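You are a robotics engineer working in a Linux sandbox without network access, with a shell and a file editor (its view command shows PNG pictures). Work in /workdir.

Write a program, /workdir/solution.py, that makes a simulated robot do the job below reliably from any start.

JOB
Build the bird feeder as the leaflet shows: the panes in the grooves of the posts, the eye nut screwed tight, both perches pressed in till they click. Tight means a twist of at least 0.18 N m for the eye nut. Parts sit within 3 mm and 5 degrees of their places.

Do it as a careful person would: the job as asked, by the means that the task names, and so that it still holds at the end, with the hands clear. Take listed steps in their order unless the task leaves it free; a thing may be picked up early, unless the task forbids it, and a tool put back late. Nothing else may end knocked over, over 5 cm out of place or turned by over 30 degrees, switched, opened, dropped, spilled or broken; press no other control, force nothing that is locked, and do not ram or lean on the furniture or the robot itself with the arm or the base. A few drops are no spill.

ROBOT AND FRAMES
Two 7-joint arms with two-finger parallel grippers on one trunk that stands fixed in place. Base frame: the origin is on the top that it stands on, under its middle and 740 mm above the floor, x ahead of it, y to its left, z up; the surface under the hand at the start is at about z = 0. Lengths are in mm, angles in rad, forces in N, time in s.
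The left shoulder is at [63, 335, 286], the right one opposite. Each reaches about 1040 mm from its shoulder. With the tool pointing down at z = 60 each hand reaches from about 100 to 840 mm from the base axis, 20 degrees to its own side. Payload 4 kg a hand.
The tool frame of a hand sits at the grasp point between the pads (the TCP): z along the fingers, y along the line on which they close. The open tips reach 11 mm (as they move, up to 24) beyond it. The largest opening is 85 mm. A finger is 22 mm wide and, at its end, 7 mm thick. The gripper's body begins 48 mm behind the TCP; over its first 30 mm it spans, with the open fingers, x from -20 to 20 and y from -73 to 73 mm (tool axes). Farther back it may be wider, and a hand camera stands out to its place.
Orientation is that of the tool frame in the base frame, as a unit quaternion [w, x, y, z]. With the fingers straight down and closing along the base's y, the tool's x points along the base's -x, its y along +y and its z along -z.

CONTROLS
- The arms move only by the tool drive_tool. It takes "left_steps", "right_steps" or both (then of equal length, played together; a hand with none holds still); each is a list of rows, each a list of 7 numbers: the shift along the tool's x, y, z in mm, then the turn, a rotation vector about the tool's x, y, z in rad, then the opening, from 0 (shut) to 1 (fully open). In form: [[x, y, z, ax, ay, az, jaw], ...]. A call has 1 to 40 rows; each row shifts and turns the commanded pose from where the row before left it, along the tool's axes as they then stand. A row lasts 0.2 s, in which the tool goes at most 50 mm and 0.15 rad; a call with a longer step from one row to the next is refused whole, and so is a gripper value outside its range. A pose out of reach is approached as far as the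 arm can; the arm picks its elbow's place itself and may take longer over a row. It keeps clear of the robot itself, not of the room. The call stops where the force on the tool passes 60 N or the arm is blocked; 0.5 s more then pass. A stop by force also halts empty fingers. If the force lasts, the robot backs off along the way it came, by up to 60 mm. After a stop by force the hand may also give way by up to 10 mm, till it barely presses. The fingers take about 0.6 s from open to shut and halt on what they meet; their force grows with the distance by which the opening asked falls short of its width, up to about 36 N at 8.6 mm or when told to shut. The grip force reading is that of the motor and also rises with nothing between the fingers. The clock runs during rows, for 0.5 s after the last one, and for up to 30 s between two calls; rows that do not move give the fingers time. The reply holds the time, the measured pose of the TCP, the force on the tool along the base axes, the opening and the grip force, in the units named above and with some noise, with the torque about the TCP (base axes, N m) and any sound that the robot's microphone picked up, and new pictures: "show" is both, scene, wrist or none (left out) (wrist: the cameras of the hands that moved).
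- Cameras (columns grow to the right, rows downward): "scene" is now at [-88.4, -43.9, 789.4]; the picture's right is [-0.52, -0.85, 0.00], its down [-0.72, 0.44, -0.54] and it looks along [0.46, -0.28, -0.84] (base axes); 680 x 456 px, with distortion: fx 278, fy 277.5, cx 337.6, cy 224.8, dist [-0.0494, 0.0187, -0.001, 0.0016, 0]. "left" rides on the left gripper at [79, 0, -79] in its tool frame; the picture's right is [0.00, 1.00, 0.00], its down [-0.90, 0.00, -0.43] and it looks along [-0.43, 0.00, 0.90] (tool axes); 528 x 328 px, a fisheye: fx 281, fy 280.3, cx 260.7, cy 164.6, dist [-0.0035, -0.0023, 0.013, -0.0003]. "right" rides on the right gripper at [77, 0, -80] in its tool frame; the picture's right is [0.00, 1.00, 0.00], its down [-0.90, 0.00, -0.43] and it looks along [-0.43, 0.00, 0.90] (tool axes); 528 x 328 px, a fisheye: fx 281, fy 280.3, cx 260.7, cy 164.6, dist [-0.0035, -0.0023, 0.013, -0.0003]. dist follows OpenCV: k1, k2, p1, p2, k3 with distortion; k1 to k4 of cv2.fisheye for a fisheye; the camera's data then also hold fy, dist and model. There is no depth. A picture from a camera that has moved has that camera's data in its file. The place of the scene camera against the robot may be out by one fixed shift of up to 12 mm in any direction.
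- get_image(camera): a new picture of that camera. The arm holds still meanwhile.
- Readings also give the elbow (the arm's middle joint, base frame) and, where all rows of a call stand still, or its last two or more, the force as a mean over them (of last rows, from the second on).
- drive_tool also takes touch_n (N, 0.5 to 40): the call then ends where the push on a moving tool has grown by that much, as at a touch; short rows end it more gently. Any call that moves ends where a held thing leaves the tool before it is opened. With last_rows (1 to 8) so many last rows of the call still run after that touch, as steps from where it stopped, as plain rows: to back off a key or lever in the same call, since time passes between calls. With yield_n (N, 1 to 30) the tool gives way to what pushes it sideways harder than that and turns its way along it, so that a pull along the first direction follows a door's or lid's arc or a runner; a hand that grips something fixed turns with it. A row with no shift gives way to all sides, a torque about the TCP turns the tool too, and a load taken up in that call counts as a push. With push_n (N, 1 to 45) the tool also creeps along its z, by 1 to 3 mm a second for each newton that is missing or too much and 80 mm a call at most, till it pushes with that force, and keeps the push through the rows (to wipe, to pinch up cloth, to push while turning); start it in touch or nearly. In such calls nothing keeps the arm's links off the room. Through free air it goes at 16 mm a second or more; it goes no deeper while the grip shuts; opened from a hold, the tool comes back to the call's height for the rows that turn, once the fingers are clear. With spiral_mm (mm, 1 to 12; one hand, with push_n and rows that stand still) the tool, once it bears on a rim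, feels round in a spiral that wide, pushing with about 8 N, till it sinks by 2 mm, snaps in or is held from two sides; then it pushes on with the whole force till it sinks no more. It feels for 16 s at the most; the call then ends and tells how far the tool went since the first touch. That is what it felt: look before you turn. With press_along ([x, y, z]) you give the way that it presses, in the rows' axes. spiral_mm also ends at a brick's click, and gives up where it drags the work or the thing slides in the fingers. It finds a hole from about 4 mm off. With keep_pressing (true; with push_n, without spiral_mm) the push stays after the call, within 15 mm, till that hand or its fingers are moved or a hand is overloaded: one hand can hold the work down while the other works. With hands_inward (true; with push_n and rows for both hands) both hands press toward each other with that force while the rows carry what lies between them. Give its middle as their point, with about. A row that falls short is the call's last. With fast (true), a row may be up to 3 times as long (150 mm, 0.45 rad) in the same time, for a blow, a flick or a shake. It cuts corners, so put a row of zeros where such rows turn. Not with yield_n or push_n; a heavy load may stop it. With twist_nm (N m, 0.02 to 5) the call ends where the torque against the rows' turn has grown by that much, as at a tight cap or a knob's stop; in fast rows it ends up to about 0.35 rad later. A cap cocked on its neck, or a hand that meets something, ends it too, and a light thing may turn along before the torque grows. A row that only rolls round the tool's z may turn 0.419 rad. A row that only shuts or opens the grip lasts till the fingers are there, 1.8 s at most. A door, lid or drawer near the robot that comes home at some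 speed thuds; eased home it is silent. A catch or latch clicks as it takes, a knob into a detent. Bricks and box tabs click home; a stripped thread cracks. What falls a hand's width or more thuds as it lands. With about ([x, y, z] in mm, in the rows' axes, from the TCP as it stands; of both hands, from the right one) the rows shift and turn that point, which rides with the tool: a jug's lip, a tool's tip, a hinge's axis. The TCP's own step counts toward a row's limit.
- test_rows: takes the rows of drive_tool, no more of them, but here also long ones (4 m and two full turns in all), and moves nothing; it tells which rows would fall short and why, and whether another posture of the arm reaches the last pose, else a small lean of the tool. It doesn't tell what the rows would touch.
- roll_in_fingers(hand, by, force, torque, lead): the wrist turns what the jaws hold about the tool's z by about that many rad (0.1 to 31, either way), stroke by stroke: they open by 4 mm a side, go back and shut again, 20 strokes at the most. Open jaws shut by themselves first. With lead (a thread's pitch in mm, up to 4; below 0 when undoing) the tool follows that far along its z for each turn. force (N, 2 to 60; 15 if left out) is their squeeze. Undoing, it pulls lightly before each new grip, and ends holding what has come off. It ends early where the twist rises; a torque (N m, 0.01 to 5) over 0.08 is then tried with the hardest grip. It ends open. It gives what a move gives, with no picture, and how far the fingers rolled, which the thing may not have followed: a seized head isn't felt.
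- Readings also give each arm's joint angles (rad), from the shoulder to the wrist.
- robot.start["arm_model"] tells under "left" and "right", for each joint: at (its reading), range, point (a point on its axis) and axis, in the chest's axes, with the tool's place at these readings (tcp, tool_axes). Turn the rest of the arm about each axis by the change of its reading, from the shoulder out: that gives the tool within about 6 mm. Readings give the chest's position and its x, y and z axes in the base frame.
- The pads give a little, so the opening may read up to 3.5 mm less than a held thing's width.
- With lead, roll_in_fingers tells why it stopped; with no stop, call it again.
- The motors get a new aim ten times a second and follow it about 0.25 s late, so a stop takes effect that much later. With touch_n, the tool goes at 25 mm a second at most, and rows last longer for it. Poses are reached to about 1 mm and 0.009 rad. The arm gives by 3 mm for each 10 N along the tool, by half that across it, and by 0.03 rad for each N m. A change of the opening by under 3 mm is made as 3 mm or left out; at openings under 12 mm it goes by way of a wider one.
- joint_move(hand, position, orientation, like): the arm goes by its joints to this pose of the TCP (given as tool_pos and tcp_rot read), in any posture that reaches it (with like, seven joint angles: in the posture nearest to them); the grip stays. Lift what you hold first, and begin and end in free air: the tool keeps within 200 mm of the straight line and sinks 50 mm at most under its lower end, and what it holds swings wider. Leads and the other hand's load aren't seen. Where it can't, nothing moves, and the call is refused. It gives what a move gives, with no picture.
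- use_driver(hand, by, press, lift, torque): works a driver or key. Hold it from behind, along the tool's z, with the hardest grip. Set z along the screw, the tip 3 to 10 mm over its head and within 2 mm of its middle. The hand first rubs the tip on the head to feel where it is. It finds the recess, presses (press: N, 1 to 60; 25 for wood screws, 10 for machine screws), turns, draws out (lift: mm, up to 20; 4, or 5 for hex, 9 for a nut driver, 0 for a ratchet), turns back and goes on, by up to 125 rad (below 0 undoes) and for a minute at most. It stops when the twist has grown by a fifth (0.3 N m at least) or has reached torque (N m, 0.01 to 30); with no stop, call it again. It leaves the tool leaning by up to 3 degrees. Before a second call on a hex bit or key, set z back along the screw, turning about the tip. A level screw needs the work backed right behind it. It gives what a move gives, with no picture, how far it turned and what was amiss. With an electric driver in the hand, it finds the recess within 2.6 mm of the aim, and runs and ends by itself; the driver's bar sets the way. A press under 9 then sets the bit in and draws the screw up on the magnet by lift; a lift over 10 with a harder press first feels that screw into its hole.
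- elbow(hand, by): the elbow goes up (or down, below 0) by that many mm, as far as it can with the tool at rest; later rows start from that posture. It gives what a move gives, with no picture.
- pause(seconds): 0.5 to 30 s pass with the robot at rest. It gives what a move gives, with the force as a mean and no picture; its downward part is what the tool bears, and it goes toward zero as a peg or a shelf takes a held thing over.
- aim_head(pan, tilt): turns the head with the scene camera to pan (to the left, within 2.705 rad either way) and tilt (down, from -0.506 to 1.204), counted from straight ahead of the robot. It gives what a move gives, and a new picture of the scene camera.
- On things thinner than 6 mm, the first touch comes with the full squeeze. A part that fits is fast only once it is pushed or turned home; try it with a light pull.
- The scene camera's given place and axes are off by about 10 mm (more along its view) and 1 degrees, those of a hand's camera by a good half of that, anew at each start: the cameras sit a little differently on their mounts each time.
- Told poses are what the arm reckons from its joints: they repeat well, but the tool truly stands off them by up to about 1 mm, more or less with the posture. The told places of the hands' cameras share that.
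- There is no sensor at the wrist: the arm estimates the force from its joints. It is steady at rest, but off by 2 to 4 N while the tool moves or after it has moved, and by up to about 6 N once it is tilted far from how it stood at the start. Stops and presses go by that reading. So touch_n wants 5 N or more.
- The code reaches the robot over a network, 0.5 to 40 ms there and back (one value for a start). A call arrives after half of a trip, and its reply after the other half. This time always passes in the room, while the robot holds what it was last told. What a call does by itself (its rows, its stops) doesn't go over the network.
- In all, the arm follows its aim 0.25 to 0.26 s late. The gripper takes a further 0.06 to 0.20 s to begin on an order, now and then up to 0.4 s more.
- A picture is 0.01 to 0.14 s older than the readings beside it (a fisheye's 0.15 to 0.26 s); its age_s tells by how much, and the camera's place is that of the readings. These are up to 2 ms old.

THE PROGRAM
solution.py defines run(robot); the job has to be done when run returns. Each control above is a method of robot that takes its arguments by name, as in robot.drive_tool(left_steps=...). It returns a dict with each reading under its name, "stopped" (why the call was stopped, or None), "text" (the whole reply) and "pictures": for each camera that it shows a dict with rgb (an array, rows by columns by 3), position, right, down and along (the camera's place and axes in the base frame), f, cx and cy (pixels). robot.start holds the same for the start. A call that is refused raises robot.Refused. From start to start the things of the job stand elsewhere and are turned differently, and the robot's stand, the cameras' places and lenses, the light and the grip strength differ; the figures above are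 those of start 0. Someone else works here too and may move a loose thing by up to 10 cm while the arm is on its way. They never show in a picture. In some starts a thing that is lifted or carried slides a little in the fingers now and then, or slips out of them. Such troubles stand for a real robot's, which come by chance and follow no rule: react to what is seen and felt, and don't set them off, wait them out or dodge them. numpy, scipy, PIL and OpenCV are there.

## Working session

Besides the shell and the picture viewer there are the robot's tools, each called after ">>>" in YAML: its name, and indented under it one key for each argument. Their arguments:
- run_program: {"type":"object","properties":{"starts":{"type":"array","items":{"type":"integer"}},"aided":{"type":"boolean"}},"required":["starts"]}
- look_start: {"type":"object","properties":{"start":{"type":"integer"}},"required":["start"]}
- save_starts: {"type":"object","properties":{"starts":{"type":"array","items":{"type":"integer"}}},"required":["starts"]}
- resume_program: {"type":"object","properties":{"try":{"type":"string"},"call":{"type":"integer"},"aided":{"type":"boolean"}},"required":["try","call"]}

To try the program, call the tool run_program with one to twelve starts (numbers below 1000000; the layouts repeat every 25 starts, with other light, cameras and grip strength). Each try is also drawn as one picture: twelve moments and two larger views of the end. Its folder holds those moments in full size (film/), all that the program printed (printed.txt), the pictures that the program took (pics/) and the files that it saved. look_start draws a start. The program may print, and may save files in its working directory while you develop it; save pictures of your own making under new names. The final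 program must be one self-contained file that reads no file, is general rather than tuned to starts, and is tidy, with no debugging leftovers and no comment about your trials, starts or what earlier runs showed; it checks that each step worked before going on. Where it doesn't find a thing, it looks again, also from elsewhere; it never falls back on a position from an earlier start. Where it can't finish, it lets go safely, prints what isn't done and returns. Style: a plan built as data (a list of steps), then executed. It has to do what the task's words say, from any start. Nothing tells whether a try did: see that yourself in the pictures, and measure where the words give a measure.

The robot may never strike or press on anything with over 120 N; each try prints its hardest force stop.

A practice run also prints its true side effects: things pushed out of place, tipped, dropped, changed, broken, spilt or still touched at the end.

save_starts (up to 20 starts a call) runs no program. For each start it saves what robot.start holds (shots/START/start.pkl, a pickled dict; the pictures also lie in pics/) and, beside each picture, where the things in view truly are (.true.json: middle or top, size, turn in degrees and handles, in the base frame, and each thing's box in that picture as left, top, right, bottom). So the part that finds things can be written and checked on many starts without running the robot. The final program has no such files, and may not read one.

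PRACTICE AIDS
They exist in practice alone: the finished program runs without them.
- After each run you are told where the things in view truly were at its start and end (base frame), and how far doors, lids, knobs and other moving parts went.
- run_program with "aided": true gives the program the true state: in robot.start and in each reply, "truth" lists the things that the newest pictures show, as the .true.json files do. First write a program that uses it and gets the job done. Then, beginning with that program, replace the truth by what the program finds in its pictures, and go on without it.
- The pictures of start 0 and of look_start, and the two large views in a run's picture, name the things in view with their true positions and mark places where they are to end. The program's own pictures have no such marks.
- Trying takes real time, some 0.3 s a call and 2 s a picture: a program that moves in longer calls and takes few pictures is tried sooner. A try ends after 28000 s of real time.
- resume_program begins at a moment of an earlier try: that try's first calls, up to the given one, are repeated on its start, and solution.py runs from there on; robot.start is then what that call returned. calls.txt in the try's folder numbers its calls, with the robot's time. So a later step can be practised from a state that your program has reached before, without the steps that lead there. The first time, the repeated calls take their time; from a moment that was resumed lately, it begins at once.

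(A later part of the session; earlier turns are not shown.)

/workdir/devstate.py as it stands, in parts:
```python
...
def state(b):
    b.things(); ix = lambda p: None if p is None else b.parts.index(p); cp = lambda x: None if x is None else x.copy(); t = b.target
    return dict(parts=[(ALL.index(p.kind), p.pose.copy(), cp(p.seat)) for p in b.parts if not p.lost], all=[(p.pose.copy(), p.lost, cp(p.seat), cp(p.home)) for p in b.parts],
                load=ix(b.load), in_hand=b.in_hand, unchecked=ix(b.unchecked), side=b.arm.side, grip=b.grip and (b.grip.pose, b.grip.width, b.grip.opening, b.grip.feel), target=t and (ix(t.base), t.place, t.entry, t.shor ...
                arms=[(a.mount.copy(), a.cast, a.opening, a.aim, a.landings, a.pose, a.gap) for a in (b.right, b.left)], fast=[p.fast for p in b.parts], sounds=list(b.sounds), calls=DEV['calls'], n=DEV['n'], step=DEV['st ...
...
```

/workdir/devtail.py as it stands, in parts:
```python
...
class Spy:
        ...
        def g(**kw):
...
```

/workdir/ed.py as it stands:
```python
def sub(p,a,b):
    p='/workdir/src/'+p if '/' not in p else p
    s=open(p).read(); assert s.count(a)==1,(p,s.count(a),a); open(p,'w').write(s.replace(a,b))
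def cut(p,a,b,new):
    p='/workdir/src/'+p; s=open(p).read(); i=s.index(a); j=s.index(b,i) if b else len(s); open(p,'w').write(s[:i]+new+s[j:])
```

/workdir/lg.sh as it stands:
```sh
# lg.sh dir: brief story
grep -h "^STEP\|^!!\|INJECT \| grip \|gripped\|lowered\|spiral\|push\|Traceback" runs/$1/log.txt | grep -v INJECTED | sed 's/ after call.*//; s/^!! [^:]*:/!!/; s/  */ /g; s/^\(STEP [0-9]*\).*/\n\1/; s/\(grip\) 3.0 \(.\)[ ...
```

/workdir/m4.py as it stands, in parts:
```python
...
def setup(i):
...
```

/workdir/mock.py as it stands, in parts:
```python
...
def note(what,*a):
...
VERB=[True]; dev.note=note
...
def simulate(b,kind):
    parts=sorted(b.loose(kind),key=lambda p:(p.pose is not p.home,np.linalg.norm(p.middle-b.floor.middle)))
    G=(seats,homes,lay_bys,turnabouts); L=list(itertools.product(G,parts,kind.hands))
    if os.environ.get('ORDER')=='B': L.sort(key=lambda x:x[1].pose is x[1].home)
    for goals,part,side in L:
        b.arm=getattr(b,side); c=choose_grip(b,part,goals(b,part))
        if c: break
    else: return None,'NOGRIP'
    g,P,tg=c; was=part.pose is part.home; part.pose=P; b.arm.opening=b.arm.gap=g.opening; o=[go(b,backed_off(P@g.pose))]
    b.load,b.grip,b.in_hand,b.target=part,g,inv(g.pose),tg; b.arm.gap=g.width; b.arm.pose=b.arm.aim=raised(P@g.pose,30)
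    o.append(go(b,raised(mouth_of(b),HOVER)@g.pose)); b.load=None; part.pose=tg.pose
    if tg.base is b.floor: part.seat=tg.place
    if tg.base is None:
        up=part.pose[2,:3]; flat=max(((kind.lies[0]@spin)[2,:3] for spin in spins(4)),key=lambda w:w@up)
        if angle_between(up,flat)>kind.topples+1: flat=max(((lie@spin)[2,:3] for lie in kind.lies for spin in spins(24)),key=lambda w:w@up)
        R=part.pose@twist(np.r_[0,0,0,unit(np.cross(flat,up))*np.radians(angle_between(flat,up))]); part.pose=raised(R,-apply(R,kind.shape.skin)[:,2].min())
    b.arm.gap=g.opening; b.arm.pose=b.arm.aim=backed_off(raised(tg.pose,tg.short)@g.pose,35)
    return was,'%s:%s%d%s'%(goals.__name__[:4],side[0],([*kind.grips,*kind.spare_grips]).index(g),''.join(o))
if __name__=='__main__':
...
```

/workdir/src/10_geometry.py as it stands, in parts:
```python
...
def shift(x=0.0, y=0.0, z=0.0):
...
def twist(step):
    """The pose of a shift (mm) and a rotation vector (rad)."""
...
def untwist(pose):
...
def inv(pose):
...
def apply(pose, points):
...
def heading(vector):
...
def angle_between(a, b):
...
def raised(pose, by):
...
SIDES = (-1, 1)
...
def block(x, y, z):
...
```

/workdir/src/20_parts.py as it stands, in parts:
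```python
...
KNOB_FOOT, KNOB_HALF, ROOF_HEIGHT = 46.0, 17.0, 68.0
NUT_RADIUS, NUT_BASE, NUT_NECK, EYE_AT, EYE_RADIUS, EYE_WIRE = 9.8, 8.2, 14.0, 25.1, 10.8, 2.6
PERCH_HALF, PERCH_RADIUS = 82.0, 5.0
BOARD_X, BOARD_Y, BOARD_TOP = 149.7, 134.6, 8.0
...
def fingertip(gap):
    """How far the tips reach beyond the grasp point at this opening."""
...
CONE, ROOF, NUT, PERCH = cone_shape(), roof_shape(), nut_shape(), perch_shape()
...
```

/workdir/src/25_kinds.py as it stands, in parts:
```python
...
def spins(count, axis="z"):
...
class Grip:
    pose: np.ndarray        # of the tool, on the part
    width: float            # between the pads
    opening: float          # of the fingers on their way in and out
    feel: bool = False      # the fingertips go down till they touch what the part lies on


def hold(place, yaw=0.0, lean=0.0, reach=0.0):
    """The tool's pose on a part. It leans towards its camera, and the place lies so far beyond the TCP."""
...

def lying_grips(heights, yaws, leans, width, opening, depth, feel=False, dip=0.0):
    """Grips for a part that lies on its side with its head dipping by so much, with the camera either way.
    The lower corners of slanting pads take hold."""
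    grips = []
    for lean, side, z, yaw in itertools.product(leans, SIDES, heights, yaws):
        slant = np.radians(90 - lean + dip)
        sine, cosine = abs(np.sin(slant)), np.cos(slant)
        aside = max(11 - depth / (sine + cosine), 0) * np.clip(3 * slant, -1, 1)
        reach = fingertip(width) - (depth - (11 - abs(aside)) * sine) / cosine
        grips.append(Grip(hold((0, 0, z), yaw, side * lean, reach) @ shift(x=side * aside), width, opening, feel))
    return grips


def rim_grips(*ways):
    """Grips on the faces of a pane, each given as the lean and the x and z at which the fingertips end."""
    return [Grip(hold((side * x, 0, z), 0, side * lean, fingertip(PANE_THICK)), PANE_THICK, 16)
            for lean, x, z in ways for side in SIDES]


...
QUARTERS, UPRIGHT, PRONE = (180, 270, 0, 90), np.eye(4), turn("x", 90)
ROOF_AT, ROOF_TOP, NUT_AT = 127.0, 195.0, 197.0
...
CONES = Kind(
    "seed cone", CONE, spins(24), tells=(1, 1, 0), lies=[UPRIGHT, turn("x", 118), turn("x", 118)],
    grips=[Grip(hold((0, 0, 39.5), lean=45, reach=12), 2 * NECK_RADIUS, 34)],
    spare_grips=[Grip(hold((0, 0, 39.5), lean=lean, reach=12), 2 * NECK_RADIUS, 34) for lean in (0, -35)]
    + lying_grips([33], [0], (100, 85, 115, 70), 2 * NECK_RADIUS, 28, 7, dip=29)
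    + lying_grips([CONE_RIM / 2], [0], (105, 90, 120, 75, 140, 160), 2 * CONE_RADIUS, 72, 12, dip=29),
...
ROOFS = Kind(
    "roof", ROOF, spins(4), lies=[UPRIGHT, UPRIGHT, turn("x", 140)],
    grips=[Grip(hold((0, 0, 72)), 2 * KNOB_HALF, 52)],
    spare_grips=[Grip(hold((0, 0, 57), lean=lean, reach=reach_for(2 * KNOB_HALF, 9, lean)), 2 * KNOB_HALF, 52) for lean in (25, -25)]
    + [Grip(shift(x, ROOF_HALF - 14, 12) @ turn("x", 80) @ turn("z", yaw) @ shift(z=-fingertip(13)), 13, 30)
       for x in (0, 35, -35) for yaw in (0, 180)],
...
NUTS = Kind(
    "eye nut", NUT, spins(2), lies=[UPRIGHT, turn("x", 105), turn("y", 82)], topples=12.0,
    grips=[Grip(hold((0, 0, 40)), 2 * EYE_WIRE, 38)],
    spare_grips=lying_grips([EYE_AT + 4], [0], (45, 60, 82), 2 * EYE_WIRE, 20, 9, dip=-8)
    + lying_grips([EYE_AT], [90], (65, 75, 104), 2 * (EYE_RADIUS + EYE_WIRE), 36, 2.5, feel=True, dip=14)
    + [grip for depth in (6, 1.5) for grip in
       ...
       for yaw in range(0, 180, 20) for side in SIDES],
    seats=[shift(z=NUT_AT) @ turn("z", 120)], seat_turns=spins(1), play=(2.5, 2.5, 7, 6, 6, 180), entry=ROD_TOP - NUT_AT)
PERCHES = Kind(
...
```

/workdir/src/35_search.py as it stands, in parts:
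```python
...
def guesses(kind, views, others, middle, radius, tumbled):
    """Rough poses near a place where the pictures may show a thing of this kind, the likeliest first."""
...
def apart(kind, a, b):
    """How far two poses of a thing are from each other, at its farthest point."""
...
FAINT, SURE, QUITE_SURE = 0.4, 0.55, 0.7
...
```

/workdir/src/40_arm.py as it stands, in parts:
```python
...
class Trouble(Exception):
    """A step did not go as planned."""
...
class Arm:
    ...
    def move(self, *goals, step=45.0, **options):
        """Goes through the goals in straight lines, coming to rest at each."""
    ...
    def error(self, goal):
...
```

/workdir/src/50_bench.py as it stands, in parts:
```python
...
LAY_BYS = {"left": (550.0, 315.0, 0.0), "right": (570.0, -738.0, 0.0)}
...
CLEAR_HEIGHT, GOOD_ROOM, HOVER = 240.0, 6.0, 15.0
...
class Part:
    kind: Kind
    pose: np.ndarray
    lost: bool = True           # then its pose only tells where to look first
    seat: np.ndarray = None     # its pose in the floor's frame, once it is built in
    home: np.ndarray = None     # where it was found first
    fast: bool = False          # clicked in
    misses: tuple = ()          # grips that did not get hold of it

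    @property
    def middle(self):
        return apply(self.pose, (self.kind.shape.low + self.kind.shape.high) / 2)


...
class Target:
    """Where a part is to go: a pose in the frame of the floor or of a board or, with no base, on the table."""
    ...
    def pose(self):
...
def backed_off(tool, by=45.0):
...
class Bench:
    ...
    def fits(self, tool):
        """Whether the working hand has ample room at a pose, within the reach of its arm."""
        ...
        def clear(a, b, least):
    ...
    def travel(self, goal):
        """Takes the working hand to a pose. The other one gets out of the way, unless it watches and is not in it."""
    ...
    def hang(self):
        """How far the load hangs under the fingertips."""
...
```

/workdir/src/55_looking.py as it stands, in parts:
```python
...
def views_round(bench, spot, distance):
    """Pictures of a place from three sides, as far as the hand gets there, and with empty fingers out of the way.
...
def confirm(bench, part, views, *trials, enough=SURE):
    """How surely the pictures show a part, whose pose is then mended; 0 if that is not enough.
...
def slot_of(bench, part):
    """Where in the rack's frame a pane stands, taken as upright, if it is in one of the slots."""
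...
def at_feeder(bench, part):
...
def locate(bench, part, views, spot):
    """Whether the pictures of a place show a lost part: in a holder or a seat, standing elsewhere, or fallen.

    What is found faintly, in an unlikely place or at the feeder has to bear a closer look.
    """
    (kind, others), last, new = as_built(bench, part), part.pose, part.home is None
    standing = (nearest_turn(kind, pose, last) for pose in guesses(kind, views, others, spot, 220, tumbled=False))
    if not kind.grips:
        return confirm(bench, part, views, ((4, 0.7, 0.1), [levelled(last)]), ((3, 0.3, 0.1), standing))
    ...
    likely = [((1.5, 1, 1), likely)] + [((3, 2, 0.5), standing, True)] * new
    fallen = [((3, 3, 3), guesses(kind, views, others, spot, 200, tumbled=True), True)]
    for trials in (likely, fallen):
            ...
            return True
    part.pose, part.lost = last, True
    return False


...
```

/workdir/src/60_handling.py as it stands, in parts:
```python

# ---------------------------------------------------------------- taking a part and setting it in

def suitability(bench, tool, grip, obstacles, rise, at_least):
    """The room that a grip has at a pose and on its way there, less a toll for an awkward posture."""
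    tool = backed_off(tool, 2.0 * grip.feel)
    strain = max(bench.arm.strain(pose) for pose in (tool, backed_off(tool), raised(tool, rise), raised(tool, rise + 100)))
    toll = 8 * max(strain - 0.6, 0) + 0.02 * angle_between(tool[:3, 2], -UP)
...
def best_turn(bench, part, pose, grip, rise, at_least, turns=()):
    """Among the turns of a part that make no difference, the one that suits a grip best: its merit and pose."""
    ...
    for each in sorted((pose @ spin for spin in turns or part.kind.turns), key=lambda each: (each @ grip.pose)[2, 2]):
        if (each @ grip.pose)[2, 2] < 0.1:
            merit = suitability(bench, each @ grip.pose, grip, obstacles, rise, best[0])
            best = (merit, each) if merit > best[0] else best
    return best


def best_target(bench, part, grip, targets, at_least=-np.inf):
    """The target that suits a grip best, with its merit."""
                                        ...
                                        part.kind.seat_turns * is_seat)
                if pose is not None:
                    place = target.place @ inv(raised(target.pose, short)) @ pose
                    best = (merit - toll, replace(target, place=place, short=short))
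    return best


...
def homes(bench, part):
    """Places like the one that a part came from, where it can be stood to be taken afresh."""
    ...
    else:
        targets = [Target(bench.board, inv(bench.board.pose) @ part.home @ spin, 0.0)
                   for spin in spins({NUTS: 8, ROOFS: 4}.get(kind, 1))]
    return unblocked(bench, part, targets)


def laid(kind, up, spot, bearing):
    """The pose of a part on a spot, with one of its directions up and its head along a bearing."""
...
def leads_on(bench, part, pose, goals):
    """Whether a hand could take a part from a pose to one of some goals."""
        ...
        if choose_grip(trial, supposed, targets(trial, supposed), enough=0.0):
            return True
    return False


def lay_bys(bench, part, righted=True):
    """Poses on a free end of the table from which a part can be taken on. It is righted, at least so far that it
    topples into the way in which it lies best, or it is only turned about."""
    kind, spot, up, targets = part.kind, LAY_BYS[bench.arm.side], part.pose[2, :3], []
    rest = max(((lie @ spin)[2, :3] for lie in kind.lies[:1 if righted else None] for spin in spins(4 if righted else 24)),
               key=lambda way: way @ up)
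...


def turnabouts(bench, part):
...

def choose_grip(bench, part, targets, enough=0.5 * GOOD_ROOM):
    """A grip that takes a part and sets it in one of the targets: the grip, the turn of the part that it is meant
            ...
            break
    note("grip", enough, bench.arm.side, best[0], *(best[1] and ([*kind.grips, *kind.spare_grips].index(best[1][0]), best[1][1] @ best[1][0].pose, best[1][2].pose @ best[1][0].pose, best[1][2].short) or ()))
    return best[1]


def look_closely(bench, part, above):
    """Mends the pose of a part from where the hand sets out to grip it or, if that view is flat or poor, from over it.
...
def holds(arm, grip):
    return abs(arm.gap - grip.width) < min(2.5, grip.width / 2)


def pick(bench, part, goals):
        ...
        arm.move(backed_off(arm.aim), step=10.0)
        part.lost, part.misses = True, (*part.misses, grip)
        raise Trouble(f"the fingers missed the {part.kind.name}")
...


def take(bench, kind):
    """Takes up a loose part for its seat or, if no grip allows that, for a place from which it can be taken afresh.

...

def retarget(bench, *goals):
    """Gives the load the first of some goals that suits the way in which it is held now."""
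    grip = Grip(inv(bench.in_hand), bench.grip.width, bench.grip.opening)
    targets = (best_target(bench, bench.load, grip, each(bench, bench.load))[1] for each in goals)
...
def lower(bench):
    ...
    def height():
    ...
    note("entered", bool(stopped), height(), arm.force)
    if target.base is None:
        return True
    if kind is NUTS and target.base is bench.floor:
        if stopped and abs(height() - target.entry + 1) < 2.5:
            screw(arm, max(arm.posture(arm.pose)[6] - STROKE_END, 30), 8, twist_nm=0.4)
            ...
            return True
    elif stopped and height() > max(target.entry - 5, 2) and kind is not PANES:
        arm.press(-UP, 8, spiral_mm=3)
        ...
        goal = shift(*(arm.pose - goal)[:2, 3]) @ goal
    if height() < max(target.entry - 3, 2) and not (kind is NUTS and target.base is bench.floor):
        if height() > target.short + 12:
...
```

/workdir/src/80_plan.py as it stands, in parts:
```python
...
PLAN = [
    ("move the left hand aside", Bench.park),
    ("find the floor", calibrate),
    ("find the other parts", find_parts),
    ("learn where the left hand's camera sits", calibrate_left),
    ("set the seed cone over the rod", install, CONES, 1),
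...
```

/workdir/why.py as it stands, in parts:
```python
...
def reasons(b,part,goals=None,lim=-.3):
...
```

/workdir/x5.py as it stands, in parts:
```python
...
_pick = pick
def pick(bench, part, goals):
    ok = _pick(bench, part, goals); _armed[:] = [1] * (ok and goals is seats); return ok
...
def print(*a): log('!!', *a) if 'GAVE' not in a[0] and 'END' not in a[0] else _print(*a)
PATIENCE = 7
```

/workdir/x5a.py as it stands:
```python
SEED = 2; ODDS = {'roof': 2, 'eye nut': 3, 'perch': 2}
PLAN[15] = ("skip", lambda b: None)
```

View /workdir/v/a.png

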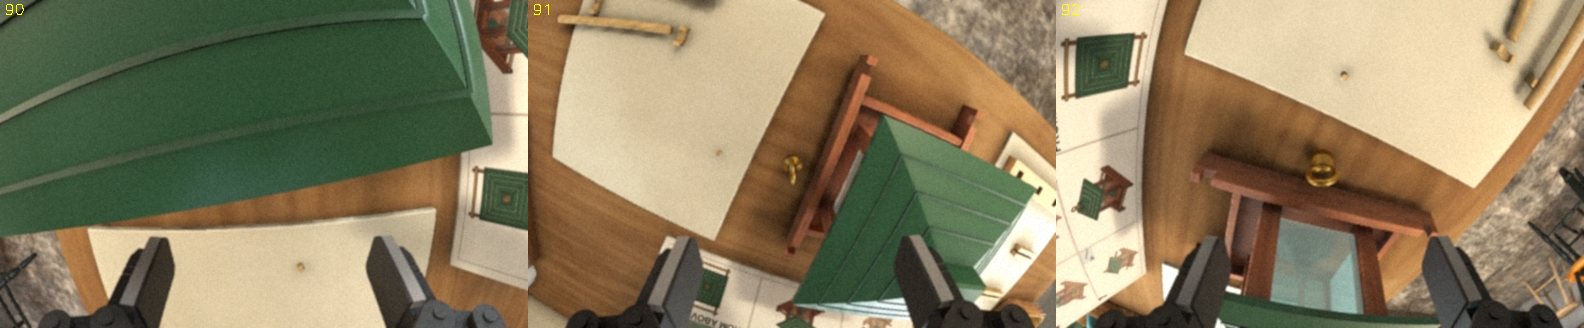

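```bash
cd /workdir && export OMP_NUM_THREADS=1; for k in cone roof perch; do python3 m4.py $k; done; python3 m4.py post 2
```

```text
cone 36 {'lay_r seatr': 9, 'seatr': 19, 'NOGRIP': 1, 'turnr lay_r seatr': 6, 'homel seatr': 1} tmax 12
   NOGRIP 39 m[537, -195, 35] tilt 119 hd -133 ny 80
roof 36 {'lay_l homer seatr': 4, 'homer seatr': 4, 'seatr': 22, 'lay_r seatr': 4, 'homel seatr': 1, 'lay_l homel seatr': 1} tmax 4
perch 72 {'seatl': 44, 'homer seatl': 4, 'homel seatl': 14, 'seatr': 8, 'homelNOROUTE seatl': 1, 'NOGRIP': 1} tmax 21
   home:l1NOROUTE seat:l45 154 m[422, -139, 32] tilt 71 hd -60 ny 49
   NOGRIP 347 m[371, -172, 5] tilt 90 hd 83 ny 15
post 72 {'lay_r seatr': 5, 'homer seatr': 27, 'lay_r homer seatr': 31, 'homer seatr seatr': 4, 'seatr': 5} tmax 6
```

```bash
cd /workdir && export OMP_NUM_THREADS=1 && cat > t17.py <<'E'
import sys; cases=[int(a) for a in sys.argv[2:]]; sys.argv[2:]=[]
from m4 import *; from why import reasons
for i in cases:
    b,part=setup(i)
    for side in ('right','left'):
        b.arm=getattr(b,side); print(i,side,len(lay_bys(b,part)),len(turnabouts(b,part)),reasons(b,part,turnabouts)[:700])
E
python3 t17.py nut 69 109
```

```text
69 right 24 0 7:39° s0.46 plain-1.3 | 8:39° s0.78 plain-1.3 | 9:30° s0.37 plain-0.8 | 10:30° s0.75 plain-0.8 | 11:11° s0.47 plain-2.8 | 12:11° s0.60 roof-3.8 | 14:48° s1.24 furn-35.7 | 15:19° s1.13 table-1.7 | 16:11° OK0.6>-inf | 17:40° s1.15 table-7.9 | 18:70° s2.44 table-23.3 | 20:48° s1.24 furn-35.7 | 21:19° s1.13 roof-7.7 | 22:11° s0.62 roof-9.2 | 23:40° s1.15 table-7.9 | 24:70° s2.44 table-23.3 | 26:54° s0.85 furn-63.7 | 27:31° s0.28 table-1.3 | 28:27° OK0.6>-inf | 29:48° s1.43 table-7.2 | 32:54° s0.85 furn-63.7 | 33:31° s1.05 table-1.3 | 34:27° OK-0.5>-inf | 35:48° s1.43 table-7.2 | 38:48° s1.17 roof-8.9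 | 39:25° s1.07 roof-15.7 | 40:20° s0.61 roof-5.4 | 41:42° s1.03 roof-14.3 | 42:68° s2.40 table-1
69 left 24 0 7:39° s0.36 plain-1.3 | 8:39° s0.79 plain-1.3 | 9:30° s0.50 plain-0.8 | 10:30° s0.58 plain-0.8 | 11:11° s0.85 plain-2.8 | 12:11° s0.37 roof-3.8 | 14:48° s0.72 furn-35.7 | 15:19° s0.99 table-1.7 | 16:11° OK-1.5>-inf | 17:40° s0.80 table-7.9 | 18:70° s1.41 table-23.3 | 20:48° s0.35 furn-35.7 | 21:19° s0.21 roof-7.7 | 22:11° s0.37 roof-9.2 | 23:40° s0.80 table-7.9 | 24:70° s1.41 table-23.3 | 26:54° s0.47 furn-63.7 | 27:31° s0.97 table-1.3 | 28:27° OK-0.2>-inf | 29:48° s0.62 table-7.2 | 32:54° s0.61 furn-63.7 | 33:31° s0.97 table-1.3 | 34:27° OK0.6>-inf | 35:48° s0.45 table-7.2 | 38:48° s0.85 roof-8.9 | 39:25° s1.05 roof-15.7 | 40:20° s0.90 roof-5.4 | 41:42° s1.31 roof-14.3 | 42:68° s1.68 table-
109 right 24 0 7:39° s1.95 plain0.7 | 8:39° s1.95 plain0.7 | 9:30° s1.26 plain1.0 | 10:30° s1.26 plain1.0 | 11:11° s0.28 roof-8.4 | 12:11° s0.91 roof-11.1 | 14:48° s0.28 plain-4.0 | 15:19° s0.12 plain-1.7 | 16:11° s0.29 roof-12.2 | 17:40° s0.86 roof-39.8 | 18:70° s1.61 post-19.9 | 20:48° s0.80 plain-4.0 | 21:19° s1.00 plain-1.7 | 22:11° s0.92 roof-11.1 | 23:40° s0.86 roof-39.8 | 24:70° s1.61 post-19.9 | 26:54° s0.71 plain-4.0 | 27:31° s0.62 plain-1.3 | 28:27° s0.92 plain1.5 | 29:48° s1.63 roof-20.9 | 32:54° s0.91 plain-4.0 | 33:31° s1.05 plain-1.3 | 34:27° s0.97 roof1.3 | 35:48° s1.63 roof-20.9 | 38:48° s0.49 plain-4.0 | 39:25° s0.89 roof-3.7 | 40:20° s0.57 roof-20.3 | 41:42° s0.52 roof-41.9 | 42:68° s1.19
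109 left 24 0 7:39° s1.00 plain0.7 | 8:39° s1.00 plain0.7 | 9:30° s0.94 plain1.0 | 10:30° s0.94 plain1.0 | 11:11° s0.80 roof-8.4 | 12:11° s0.80 roof-11.1 | 14:48° s0.48 plain-4.0 | 15:19° s0.68 plain-1.7 | 16:11° s0.80 roof-12.2 | 17:40° s1.44 roof-39.8 | 18:70° s1.95 post-19.9 | 20:48° s0.59 plain-4.0 | 21:19° s0.68 plain-1.7 | 22:11° s0.80 roof-11.1 | 23:40° s1.44 roof-39.8 | 24:70° s1.95 post-19.9 | 26:54° s0.32 plain-4.0 | 27:31° s0.20 plain-1.3 | 28:27° s0.89 plain1.5 | 29:48° s1.51 roof-20.9 | 32:54° s0.75 plain-4.0 | 33:31° s0.87 plain-1.3 | 34:27° s0.89 roof1.3 | 35:48° s1.51 roof-20.9 | 38:48° s0.67 plain-4.0 | 39:25° s0.80 roof-3.7 | 40:20° s0.75 roof-20.3 | 41:42° s1.34 roof-41.9 | 42:68° s1.76
```

```bash
cd /workdir && export OMP_NUM_THREADS=1 && cat > t18.py <<'E'
import sys; sys.argv[1:]=['nut']
from m4 import *; from why import why
b,part=setup(69); G=[*NUTS.grips,*NUTS.spare_grips]
for side in ('right','left'):
  b.arm=getattr(b,side); spot=LAY_BYS[side]
  for aside in (0,40,-40,80,-80):
    part.pose=laid(NUTS,NUTS.lies[1][2,:3],spot,heading(b.arm.shoulder-spot)+aside); o=[]
    for i in (7,8,9,10):
        T=min((part.pose@s@G[i].pose for s in NUTS.turns),key=lambda T:T[2,2])
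        o.append('%s %.1f %.1f %.1f'%(why(b,part,T,G[i]),best_turn(b,part,part.pose,G[i],30,-np.inf)[0],best_target(b,part,G[i],lay_bys(b,part))[0],best_target(b,part,G[i],homes(b,part))[0]))
    print(side,aside,' | '.join(o))
print(apply(part.pose,[(0,0,0),(0,0,EYE_AT),(0,0,36)])[:,2])
E
python3 t18.py
```

```text
right 0 s0.82 furn-2.3 -inf 2.7 2.5 | s1.07 table4.2 -inf 1.8 -inf | s1.28 table4.3 -inf -0.4 -inf | s1.28 table4.3 -inf -inf -inf
right 40 s0.37 furn-8.0 -inf 2.7 2.5 | s0.75 table4.2 -inf 1.8 -inf | s0.51 table4.3 -inf -0.4 -inf | s0.56 table4.3 3.7 -inf -inf
right -40 s0.39 table4.2 3.4 2.7 2.5 | s0.75 table4.2 2.2 1.8 -inf | s0.51 table4.3 3.6 -0.4 -inf | s0.56 table4.3 3.7 -inf -inf
right 80 s0.66 furn-0.2 -inf 2.7 2.5 | s0.71 table4.2 2.5 1.8 -inf | s0.64 table4.3 2.9 -0.4 -inf | s0.66 table4.3 2.9 -inf -inf
right -80 s1.00 table4.2 -inf 2.7 2.5 | s1.00 table4.2 -inf 1.8 -inf | s0.82 table4.3 2.0 -0.4 -inf | s0.82 table4.3 2.0 -inf -inf
left 0 s1.02 furn-12.5 -inf 2.5 -inf | s1.07 table4.2 -inf 4.7 -inf | s0.75 table4.3 -inf 2.3 -inf | s1.07 table4.3 -inf -inf -inf
left 40 s0.56 table4.2 3.1 2.5 -inf | s0.99 table4.2 -inf 4.7 -inf | s0.62 table4.3 3.6 2.3 -inf | s0.85 table4.3 1.8 -inf -inf
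left -40 s0.56 table4.2 3.1 2.5 -inf | s0.99 table4.2 -inf 4.7 -inf | s0.62 table4.3 3.6 2.3 -inf | s0.85 table4.3 1.8 -inf -inf
left 80 s0.22 table4.2 3.4 2.5 -inf | s0.85 table4.2 1.4 4.7 -inf | s0.28 table4.3 3.7 2.3 -inf | s0.79 table4.3 2.2 -inf -inf
left -80 s0.22 table4.2 3.4 2.5 -inf | s0.85 table4.2 1.4 4.7 -inf | s0.28 table4.3 3.7 2.3 -inf | s0.79 table4.3 2.2 -inf -inf
[11.68  5.18  2.36]
```

```bash
cd /workdir && export OMP_NUM_THREADS=1 && cat > t18.py <<'E'
import sys; sys.argv[1:]=['nut']
from m4 import *; from why import why
b,part=setup(69); up=part.pose[2,:3]; print(up)
rest = max(((lie @ spin)[2, :3] for lie in NUTS.lies for spin in spins(24)), key=lambda way: way @ up); print(rest)
VERB[0]=True
print(leads_on(b,part,laid(NUTS,rest,LAY_BYS['right'],heading(b.arm.shoulder-LAY_BYS['right'])-40),(homes,lay_bys)))
E
python3 t18.py
```

```text
[-0.19 -0.96 -0.22]
[-0.25 -0.93 -0.26]
   grip 0.0 right -inf
   grip 0.0 left -inf
   grip 0.0 right -inf
   grip 0.0 left -inf
False
```

```bash
cd /workdir && export OMP_NUM_THREADS=1 && python3 - <<'E'
from ed import *
sub('60_handling.py','spins(4 if righted else 24)','spins(24 if kind is CONES else 4)')
sub('25_kinds.py','''    feel: bool = False      # the fingertips go down till they touch what the part lies on
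''','''    feel: bool = False      # the fingertips go down till they touch what the part lies on
    rough: bool = False     # the part may turn as the fingers shut
''')
cut('25_kinds.py','def lying_grips(','def rim_grips(','''def by_corner(width, depth, slant):
    """The shift of the tool that puts the lower corners of slanting pads on a place, ending so far under it."""
    sine, cosine = abs(np.sin(np.radians(slant))), np.cos(np.radians(slant))
    aside = max(11 - depth / (sine + cosine), 0) * np.clip(slant / 19, -1, 1)
    return shift(aside, 0, (depth - (11 - abs(aside)) * sine) / cosine - fingertip(width))


def lying_grips(heights, yaws, leans, width, opening, depth, feel=False, dip=0.0):
    """Grips for a part that lies on its side with its head dipping by so much, with the camera either way."""
    return [Grip(hold((0, 0, z), yaw, side * lean) @ by_corner(width, depth, side * (90 - lean + dip)), width, opening, feel)
            for lean, side, z, yaw in itertools.product(leans, SIDES, heights, yaws)]


''')
cut('25_kinds.py','    + lying_grips([EYE_AT], [90]','    seats=[shift(z=NUT_AT)','''    + lying_grips([EYE_AT], [90], (65, 55, 75), 2 * (EYE_RADIUS + EYE_WIRE), 36, 2.5, feel=True, dip=14),
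''')
sub('60_handling.py','''        targets = [Target(bench.board, inv(bench.board.pose) @ part.home @ spin, 0.0)
                   for spin in spins({NUTS: 8, ROOFS: 4}.get(kind, 1))]
''','''        place = shift(-40, 0, BOARD_TOP) if kind is NUTS else inv(bench.board.pose) @ part.home     # the nut came on a peg
        targets = [Target(bench.board, place @ spin, 0.0) for spin in spins({NUTS: 8, ROOFS: 4}.get(kind, 1))]
''')
cut('60_handling.py','def choose_grip(','    note("grip"','''def rough_grips(part):
    """Grips on the base of the nut as it lies, from all round. They only serve to move it into the open."""
    base, points = apply(part.pose, (0, 0, NUT_BASE - 2)), apply(part.pose, NUT.skin)
    for lean, yaw in itertools.product((0, 30, -30, 48, -48, 62, -62), range(0, 360, 20)):
        across = apply(inv(hold(base, yaw)), points)[:, 1]
        for depth in (base[2] - points[:, 2].min() - 2, -2.0):
            tool = hold(base, yaw, lean) @ shift(y=(across.min() + across.max()) / 2) @ by_corner(2 * NUT_RADIUS, depth, -lean)
            yield Grip(inv(part.pose) @ tool, 2 * NUT_RADIUS, np.ptp(across) + 8, rough=True)


def choose_grip(bench, part, targets, enough=0.5 * GOOD_ROOM):
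    """A grip that takes a part and sets it in one of the targets: the grip, the turn of the part that it is meant
    for, and the target."""
    kind, best = part.kind, (-np.inf, None)
    to_seat = any(target.base is bench.floor for target in targets)
    as_it_lies = all(target.base is None and angle_between(target.pose[2, :3], part.pose[2, :3]) < 50 for target in targets)
    grips = [*kind.grips, *kind.spare_grips * (not to_seat), *(rough_grips(part) if kind is NUTS and as_it_lies else ())]
    for grip in grips * bool(targets):
        here, pose = best_turn(bench, part, part.pose, grip, 30.0, best[0] + 0.1, [UPRIGHT] * grip.rough)
        toll = 0 if pose is None else 2.0 * sum(np.allclose(miss, pose @ grip.pose, atol=NEARLY) for miss in part.misses)
        if pose is not None and toll < 4:
            there, target = best_target(bench, part, grip, targets, best[0] + toll + 0.1)
            if target and here - toll > best[0]:
                best = (min(here, there) - toll, (grip, pose, target))
        if best[0] > enough:
            break
''')
sub('60_handling.py','([*kind.grips, *kind.spare_grips].index(best[1][0])','(grips.index(best[1][0])')
sub('60_handling.py','(*part.misses, grip)','(*part.misses, tool)')
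sub('60_handling.py','''# ---------------------------------------------------------------- taking a part and setting it in

''','''# ---------------------------------------------------------------- taking a part and setting it in

NEARLY = np.array([0.45, 0.45, 0.45, 9.0])      # by so much the axes and the place of like poses differ


''')
sub('60_handling.py','''    return abs(arm.gap - grip.width) < min(2.5, grip.width / 2)''','''    return arm.gap > 3 if grip.rough else abs(arm.gap - grip.width) < min(2.5, grip.width / 2)''')
sub('50_bench.py','# grips that did not get hold of it','# poses in which the fingers did not get hold of it')
sub('60_handling.py','grip = Grip(inv(bench.in_hand), bench.grip.width, bench.grip.opening)','grip = replace(bench.grip, pose=inv(bench.in_hand), feel=False)')
sub('./mock.py',"([*kind.grips,*kind.spare_grips]).index(g)","999 if g.rough else ([*kind.grips,*kind.spare_grips]).index(g)")
sub('./mock.py',"for lie in kind.lies for spin in spins(24))","for lie in kind.lies for spin in spins(24 if kind is CONES else 4))")
E
cat dev.py | head -12; python3 build.py; python3 - <<'E'
from mock import *
for lean in (0,30,-48):
    T=hold((0,0,10),0,lean)@by_corner(20,8,-lean); P=apply(T,block((-11,11),(0,),(fingertip(20),))); print(lean,P.round(1).tolist())
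E
python3 m4.py nut
```

```text
import glob,pickle,os,sys,time
_src=''.join(open(f).read() for f in sorted(glob.glob('/workdir/src/[1-8]*.py')))
exec(compile(_src,'SRC','exec'))
np.set_printoptions(precision=2,suppress=True,linewidth=170)
def ld(f): return pickle.load(open(f,'rb'))
def oldview(f,mount):
    d=ld(f); T=shift(*d['p']); T[:3,:3]=d['R']; return View(d['pic'],T,d['gap'],mount)
def show(view,items,sc=3,crop=True,reach=1.5,pad=12):
    im=cv2.resize(view.rgb[:,:,::-1].clip(0,255).astype(np.uint8),None,fx=sc,fy=sc,interpolation=cv2.INTER_CUBIC); al=[]
    for i,(sh,po) in enumerate(items):
        P,px,n,l=view.outline(sh,po,items[:i]+items[i+1:])
        if not len(px): continue
0 [[11.0, 0.0, 2.0], [-11.0, 0.0, 2.0]]
30 [[16.9, 0.0, 13.0], [-2.1, 0.0, 2.0]]
-48 [[-0.4, 0.0, 2.0], [-15.1, 0.0, 18.3]]
nut 36 {'turnr homer seatr': 14, 'turnl homel seatr': 1, 'seatr': 5, 'turnr lay_r seatr': 3, 'homerNOROUTE seatr': 1, 'homer seatr': 7, 'homel seatr': 1, 'NOGRIP': 1, 'lay_l homer seatr': 2, 'lay_r seatr': 1} tmax 7
   home:r3NOROUTE seat:r0 147 m[530, -93, 11] tilt 85 hd 32 ny 90
   NOGRIP 381 m[482, -186, 11] tilt 84 hd -150 ny 101
```

```bash
cd /workdir && export OMP_NUM_THREADS=1 && python3 - <<'E'
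from ed import *
sub('60_handling.py','''        if (each @ grip.pose)[2, 2] < 0.1:
            merit = suitability(bench, each @ grip.pose, grip, obstacles, rise, best[0])
''','''        tool = each @ grip.pose
        toll = 2.0 * sum(np.allclose(miss, tool, atol=NEARLY) for miss in part.misses)
        if tool[2, 2] < 0.1 and toll < 4:
            merit = suitability(bench, tool, grip, obstacles, rise, best[0] + toll) - toll
''')
sub('60_handling.py','''        toll = 0 if pose is None else 2.0 * sum(np.allclose(miss, pose @ grip.pose, atol=NEARLY) for miss in part.misses)
        if pose is not None and toll < 4:
            there, target = best_target(bench, part, grip, targets, best[0] + toll + 0.1)
            if target and here - toll > best[0]:
                best = (min(here, there) - toll, (grip, pose, target))
''','''        if pose is not None:
            there, target = best_target(bench, part, grip, targets, best[0] + 0.1)
            best = (min(here, there), (grip, pose, target)) if target else best
''')
cut('60_handling.py','def pick(','def take(','''def grasp(bench, part, grip, target):
    arm, tool = bench.arm, part.pose @ grip.pose
    if arm.error(backed_off(tool)) > 10:
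        bench.travel(backed_off(tool))
    arm.opening = grip.opening
    stopped = arm.move(backed_off(tool, 35), backed_off(tool, 14), step=15.0)
    stopped = stopped or arm.move(backed_off(tool, -3.0 * grip.feel), step=1.5 if grip.feel else 4.0, touch_n=6)
    if stopped and grip.feel:
        arm.move(raised(arm.aim, 1.2))
    if arm.error(tool) < 6:
        arm.grip(0)
    note("gripped", arm.gap, untwist(inv(tool) @ arm.pose)[:3])
    if not holds(arm, grip):
        arm.grip(grip.opening)
        arm.move(backed_off(arm.aim), step=10.0)
        part.lost = True
        raise Trouble(f"the fingers missed the {part.kind.name}")
    between_pads = untwist(inv(arm.pose) @ tool) * (1, 0, 1, 0, 1, 0)
    bench.load, bench.grip, bench.in_hand, bench.target = part, grip, twist(between_pads) @ inv(grip.pose), target
    part.misses = ()
    bench.sounds.clear()
    arm.move(raised(arm.aim, 30), step=8.0)


def pick(bench, part, goals):
    """Takes a part up for one of its goals, after a close look at it; False if no grip fits."""
    arm, slot = bench.arm, slot_of(bench, part)
    if slot is not None:
        part.pose = bench.rack.pose @ slot
    for leeway in (5, 5, 8, np.inf):
        choice = choose_grip(bench, part, goals(bench, part))
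        if choice is None:
            break
        grip, planned, target = choice
        part.pose, arm.opening = planned, max(grip.opening, min(arm.opening, 40))
        try:
            look_closely(bench, part, backed_off(planned @ grip.pose))
            if apart(part.kind, planned, part.pose) < leeway:
                grasp(bench, part, grip, target)
                return True
        except Trouble:
            part.misses += (part.pose @ grip.pose,)
            raise
    return False


''')
sub('60_handling.py','''                return True
    return False


def screw''','''                return True
        elif base is None:
            return True
    return False


def screw''')
sub('./devstate.py','b.grip.opening, b.grip.feel)','b.grip.opening, b.grip.feel, b.grip.rough)')
E
python3 mock.py 3 7 10; cat > x5a.py <<'E'
SEED = 2; ODDS = {'eye nut': 4, 'perch': 2}
PLAN[15] = ("skip", lambda b: None)
E
python3 build.py - runs/023_start1/s13.pkl x5.py x5a.py
```

```text
3 r0 r0 r1 r0 r0 r0 r0 r0 r0 r0 r0 l23 l45 14s
7 r0 r0 r1 r0 r0 r0 r0 r0 r0 r0 r0 l0 l23 8s
10 r0 r0 r1 r0 r0 r0 r0 r0 r0 r0 r0 l0 l17 7s
resume at call 199
```

>>> resume_program:
  try: "023_start1"
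  call: 199
  aided: true

```text
start 1: the program ran to its end; ended at 1100 s after 262 calls; force stops 0; side effects: none; picture: runs/030_start1/film.png
truly, at the start (base frame, mm): bird feeder floor middle [543.0, -229.0, 101.0], turned 95.0 degrees; seed cone middle [637.0, -48.0, 28.0], turned 87.0 degrees; grooved post middle [635.0, -613.0, 76.0], turned 90.0 degrees; feeder pane middle [432.0, -453.0, 58.0], turned 90.0 degrees; grooved post middle [635.0, -548.0, 76.0], turned 90.0 degrees; feeder pane middle [432.0, -577.0, 58.0], turned 90.0 degrees; grooved post middle [635.0, -483.0, 76.0], turned 180.0 degrees; feeder pane middle [532.0, -453.0, 58.0], turned 90.0 degrees; grooved post middle [635.0, -418.0, 76.0], turned 0.0 degrees; feeder pane middle [532.0, -577.0, 58.0], turned 90.0 degrees; feeder roof middle [480.0, 90.0, 42.0], turned 87.0 degrees; eye nut middle [502.0, -51.0, 27.0], turned 87.0 degrees; round perch middle [610.0, 88.0, 21.0], turned 87.0 degrees; round perch middle [660.0, 85.0, 21.0], turned 87.0 degrees; leaflet middle [255.0, -225.0, 133.0], turned 89.0 degrees; cream parts board middle [537.0, 47.0, 11.0], turned 87.0 degrees
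truly, at the end (base frame, mm): bird feeder floor middle [542.0, -231.0, 101.0], turned 95.0 degrees; seed cone middle [542.0, -231.0, 38.0], turned -160.0 degrees; grooved post middle [500.0, -281.0, 68.0], turned 5.0 degrees; feeder pane middle [588.0, -228.0, 80.0], turned -85.0 degrees; grooved post middle [592.0, -273.0, 68.0], turned 95.0 degrees; feeder pane middle [546.0, -277.0, 80.0], turned -175.0 degrees; feeder pane middle [538.0, -185.0, 80.0], turned -176.0 degrees; grooved post middle [492.0, -189.0, 68.0], turned -85.0 degrees; feeder pane middle [497.0, -236.0, 80.0], turned 95.0 degrees; feeder roof middle [543.0, -232.0, 161.0], turned 95.0 degrees; eye nut middle [494.0, -119.0, 7.0], turned 150.0 degrees; round perch middle [611.0, 89.0, 21.0], turned 87.0 degrees; round perch middle [661.0, 86.0, 21.0], turned 87.0 degrees; scrap tray middle [280.0, 315.0, 23.0], turned 90.0 degrees; teal t-shirt middle [264.0, -746.0, 44.0], its own corners (two of the hem, then the upper outer ends) [[257.0, -748.0, 33.0], [251.0, -743.0, 7.0], [325.0, -756.0, 6.0], [181.0, -777.0, 6.0]], the middle of its top edge [262.0, -804.0, 7.0], 15% lying open; splint basket middle [270.0, -752.0, 28.0], turned 90.0 degrees
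GAVE UP at 14 start the eye nut on the rod
```

```bash
cd /workdir && sh lg.sh 030_start1 1800
```

```text
;STEP 13;grip r 5.83 0;gripped 34.0;lowered 1.01
STEP 14;grip r 6.0 0;gripped 5.5;INJECT eye nut 17 27 [ 534.98 -197.37 231.42] [ -0. 0.1 151.4];5 nogrip;grip l -0.15 11;gripped 28.1;2 nogrip;grip r 3.22 9;gripped 28.1;spiral 3.26 [1.77 0.52 3.26];spiral 3.15 [ 1.14 -1.79 3.15];spiral 2.63 [-2.76 -1.32 2.63];!! the eye nut does not go in;spiral 2.05 [-0.95 -1.83 2.05];spiral 2.33 [-1.01 -2.43 2.33];spiral 2.42 [-2.05 4. 2.42];!! the eye nut does not go in;spiral 2.61 [-1.32 -2.91 2.61];spiral 2.5 [-1.45 4.87 2.5 ];spiral 2.47 [-2.01 -3.33 2.47];!! the eye nut does not go in;spiral 2.16 [-1.32 -3.79 2.16];spiral 2.22 [-1.7 3.96 2.22];lowered 0.18;grip r 6.0 0;gripped 5.5;INJECT eye nut 17 28 [ 529.32 -148.65 184.82] [ -0.1 0.1 153.2];6 nogrip;grip r 3.34 80;gripped 0.0;!! the fingers missed the eye nut;6 nogrip;grip r 3.13 74;gripped 0.0;!! the fingers missed the eye nut;!! GAVE UP at 14 start the eye nut on the rod;
```

```bash
cd /workdir && export OMP_NUM_THREADS=1 && grep -v "grip 0.0\|-inf" runs/030_start1/log.txt | tail -28 | cut -c1-170
```

```text
   seen plain board v[105, 106, 107] 1.00 moved [ 0.47 -0.29  0.54] [-0.  -0.1  0. ] -> [537.69  47.21   0.72] [-0.  -0.  -3.1]
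   seen perch v[105, 106, 107] 0.89 moved [ 1.22 -0.84 -0.08] [ 0.   0.3 -0.2] -> [611.3   89.45  19.96] [-0.   0.4 86.9]
   seen perch v[105, 106, 107] 0.82 moved [ 0.81 -0.99 -0.02] [-0.   0.2 -0.2] -> [661.61  86.33  19.7 ] [ 0.   0.  86.9]
   seen eye nut: none
   seen eye nut v[105, 106, 107] 0.81 moved [  48.19  -42.65 -165.51] [-111.7  -25.6   15.6] -> [505.97 -88.6   19.34] [114.1   0.6  -1.5]
   seen eye nut v[108, 109, 110] 0.75 moved [0.23 0.68 0.06] [-0.3  0.4  1. ] -> [505.74 -88.38  18.7 ] [-114.4    0.1  177.7]
   grip 3.0 right 3.34 80 [500.22 -94.5   44.94] [180.  30. 120.] [ 578.33 -723.66   38.61] [-173.6   37.7   77.2] 0.0
   seen eye nut v[111] 0.68 moved [ 0.42  0.27 -0.75] [-0.1 -3.4 -1.4] -> [505.35 -87.56  18.76] [-114.5    0.2 -178.6]
   gripped 0.0 [0.   0.02 0.32]
!! start the eye nut on the rod: the fingers missed the eye nut
   seen eye nut v[112, 113, 114] 0.42 moved [-0.1  -1.04  1.45] [ 0.  -0.1  0. ] -> [505.49 -89.31  19.11] [-114.4    0.3 -178.5]
   seen eye nut v[112, 113, 114] 0.60 moved [13.64  3.77 41.65] [ 100.3 -100.1   34.3] -> [ 492.69 -124.23   -1.98] [ 4.1 22.5 89. ]
   seen eye nut v[115, 116, 117] 0.52 moved [ 1.39 -0.3  -0.73] [ 4.3 -0.7  6.1] -> [ 492.3  -125.78   -2.1 ] [ -2.4 -22.9 -84.4]
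   seen floor v[118, 119, 120] 0.83 moved [ 0.06  0.01 -0.03] [-0.   0.  -0.1] -> [ 542.13 -231.52   -0.11] [0.1 0.2 4.6]
   seen eye nut v[118, 119, 120] 0.50 moved [ 0.37 -0.71  1.78] [0.4 0.7 0.3] -> [505.03 -89.48  18.67] [-114.1    0.2 -179.3]
   seen eye nut v[118, 119, 120] 0.58 moved [12.57  1.99 39.54] [ 85.3 -79.3  44.8] -> [ 493.71 -123.02    0.52] [ -8.    1.4 -98. ]
   seen eye nut v[121, 122, 123] 0.54 moved [ 0.68  0.78 -1.34] [-1.4 -1.3  1.3] -> [ 494.2  -123.74   -0.93] [ -9.4   0.3 -96.5]
   seen plain board v[124, 125, 126] 1.00 moved [-0.01 -0.12 -0.08] [-0.  0.  0.] -> [537.67  47.09   0.64] [-0.  -0.  -3.1]
   seen perch v[124, 125, 126] 0.84 moved [-0.96  0.21  0.06] [-0.  -0.2  0.1] -> [611.03  88.5   20.03] [-0.   0.2 87. ]
   seen perch v[124, 125, 126] 0.84 moved [ 0.16  0.17 -0.07] [ 0.  -0.3  0.2] -> [661.45  86.51  19.63] [-0.  -0.2 87.2]
   seen eye nut v[124, 125, 126] 0.44 moved [ 0.03 -0.43  0.77] [0.  0.8 0.2] -> [505.34 -88.44  18.84] [-114.5    0.1 -179.4]
   seen eye nut v[124, 125, 126] 0.77 moved [-1.23 -2.93 15.73] [ 9.9 31.5 12.8] -> [ 506.97 -103.06   14.91] [104.9  -1.6 -32.5]
   seen eye nut v[127, 128, 129] 0.81 moved [1.   1.46 0.31] [ 1.  -1.6  1.2] -> [ 506.21 -102.48   13.39] [-103.8    3.2  148.7]
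   grip 3.0 right 3.13 74 [ 504.13 -105.65   40.71] [-180.   30.   60.] [ 562.42 -749.08   38.87] [-176.4   28.7 -115.6] 0.0
   seen eye nut v[130] 0.73 moved [-0.49  0.36 -0.86] [-0.2  1.8  0.6] -> [ 507.11 -101.94   13.28] [-104.1    3.3  146.8]
   gripped 0.0 [-0.73  1.87 -5.59]
!! start the eye nut on the rod: the fingers missed the eye nut
!! GAVE UP at 14 start the eye nut on the rod
```

```bash
cd /workdir && export OMP_NUM_THREADS=1 && python3 - <<'E'
from ed import *
sub('60_handling.py','for depth in (base[2] - points[:, 2].min() - 2, -2.0):','for depth in (max(base[2] - points[:, 2].min() - 3.5, 3.5), 3.0):')
sub('60_handling.py','''    if target.base is None:
        return True
    if kind is NUTS and target.base is bench.floor:
''','''    if not target.entry:
        return True
    if kind is NUTS:
''')
sub('60_handling.py',''' and not (kind is NUTS and target.base is bench.floor):''',''' and kind is not NUTS:''')
sub('60_handling.py','height() > max(target.entry - 5, 2) and','height() > target.entry - 5 and')
sub('60_handling.py','height() < max(target.entry - 3, 2) and','height() < target.entry - 3 and')
sub('25_kinds.py','2 * (EYE_RADIUS + EYE_WIRE), 36, 2.5','EYE_ACROSS, 37, 2.5')
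sub('20_parts.py','NUT_RADIUS, NUT_BASE, NUT_NECK, EYE_AT, EYE_RADIUS, EYE_WIRE = 9.8, 8.2, 14.0, 25.1, 10.8, 2.6','NUT_RADIUS, NUT_BASE, NUT_NECK = 9.8, 8.2, 14.0\nEYE_AT, EYE_RADIUS, EYE_WIRE, EYE_ACROSS = 25.1, 10.8, 2.6, 28.0')
cut('55_looking.py','    fallen = [((3, 3, 3)','    part.pose, part.lost = last, True','''
    def fallen(pictures, middle, radius):
        return (3, 3, 3), guesses(kind, pictures, others, middle, radius, tumbled=True), True

    for trials in (likely, [fallen(views, spot, 200)]):
        sure = confirm(bench, part, views, *trials, enough=FAINT)
        if sure >= QUITE_SURE and trials is likely and not at_feeder(bench, part):
            return True
        if sure:
            close = views_round(bench, part.middle, 190 + bench.hang())
            if confirm(bench, part, close, ((2, 2, 2), [part.pose]), fallen(close, part.middle, 60)):
                return True
''')
E
sed -i 's/PATIENCE = 7/PATIENCE = 12/' x5.py; cat > x5a.py <<'E'
SEED = 3; ODDS = {'eye nut': 4, 'perch': 2}
PLAN[15] = ("skip", lambda b: None)
E
python3 build.py - runs/023_start1/s13.pkl x5.py x5a.py
```

```text
resume at call 199
```

>>> resume_program:
  try: "023_start1"
  call: 199
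  aided: true

```text
start 1: the program ran to its end; ended at 1134 s after 323 calls; force stops 0; side effects: none; picture: runs/031_start1/film.png
truly, at the start (base frame, mm): bird feeder floor middle [543.0, -229.0, 101.0], turned 95.0 degrees; seed cone middle [637.0, -48.0, 28.0], turned 87.0 degrees; grooved post middle [635.0, -613.0, 76.0], turned 90.0 degrees; feeder pane middle [432.0, -453.0, 58.0], turned 90.0 degrees; grooved post middle [635.0, -548.0, 76.0], turned 90.0 degrees; feeder pane middle [432.0, -577.0, 58.0], turned 90.0 degrees; grooved post middle [635.0, -483.0, 76.0], turned 180.0 degrees; feeder pane middle [532.0, -453.0, 58.0], turned 90.0 degrees; grooved post middle [635.0, -418.0, 76.0], turned 0.0 degrees; feeder pane middle [532.0, -577.0, 58.0], turned 90.0 degrees; feeder roof middle [480.0, 90.0, 42.0], turned 87.0 degrees; eye nut middle [502.0, -51.0, 27.0], turned 87.0 degrees; round perch middle [610.0, 88.0, 21.0], turned 87.0 degrees; round perch middle [660.0, 85.0, 21.0], turned 87.0 degrees; leaflet middle [255.0, -225.0, 133.0], turned 89.0 degrees; cream parts board middle [537.0, 47.0, 11.0], turned 87.0 degrees
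truly, at the end (base frame, mm): bird feeder floor middle [543.0, -231.0, 101.0], turned 95.0 degrees; seed cone middle [543.0, -231.0, 38.0], turned -160.0 degrees; grooved post middle [500.0, -281.0, 68.0], turned 5.0 degrees; feeder pane middle [589.0, -228.0, 80.0], turned -85.0 degrees; grooved post middle [592.0, -273.0, 68.0], turned 95.0 degrees; feeder pane middle [546.0, -277.0, 80.0], turned -175.0 degrees; grooved post middle [585.0, -181.0, 68.0], turned -175.0 degrees; feeder pane middle [539.0, -185.0, 80.0], turned -176.0 degrees; grooved post middle [493.0, -189.0, 68.0], turned -85.0 degrees; feeder pane middle [497.0, -235.0, 80.0], turned 95.0 degrees; feeder roof middle [543.0, -231.0, 161.0], turned 94.0 degrees; eye nut middle [543.0, -231.0, 220.0], turned 90.0 degrees; round perch middle [449.0, -141.0, 5.0], turned 26.0 degrees; round perch middle [660.0, 85.0, 21.0], turned 87.0 degrees; cream parts board middle [537.0, 47.0, 11.0], turned 87.0 degrees; leaflet middle [255.0, -225.0, 133.0], turned 89.0 degrees
GAVE UP at 16 lay perch 1 in its notches
```

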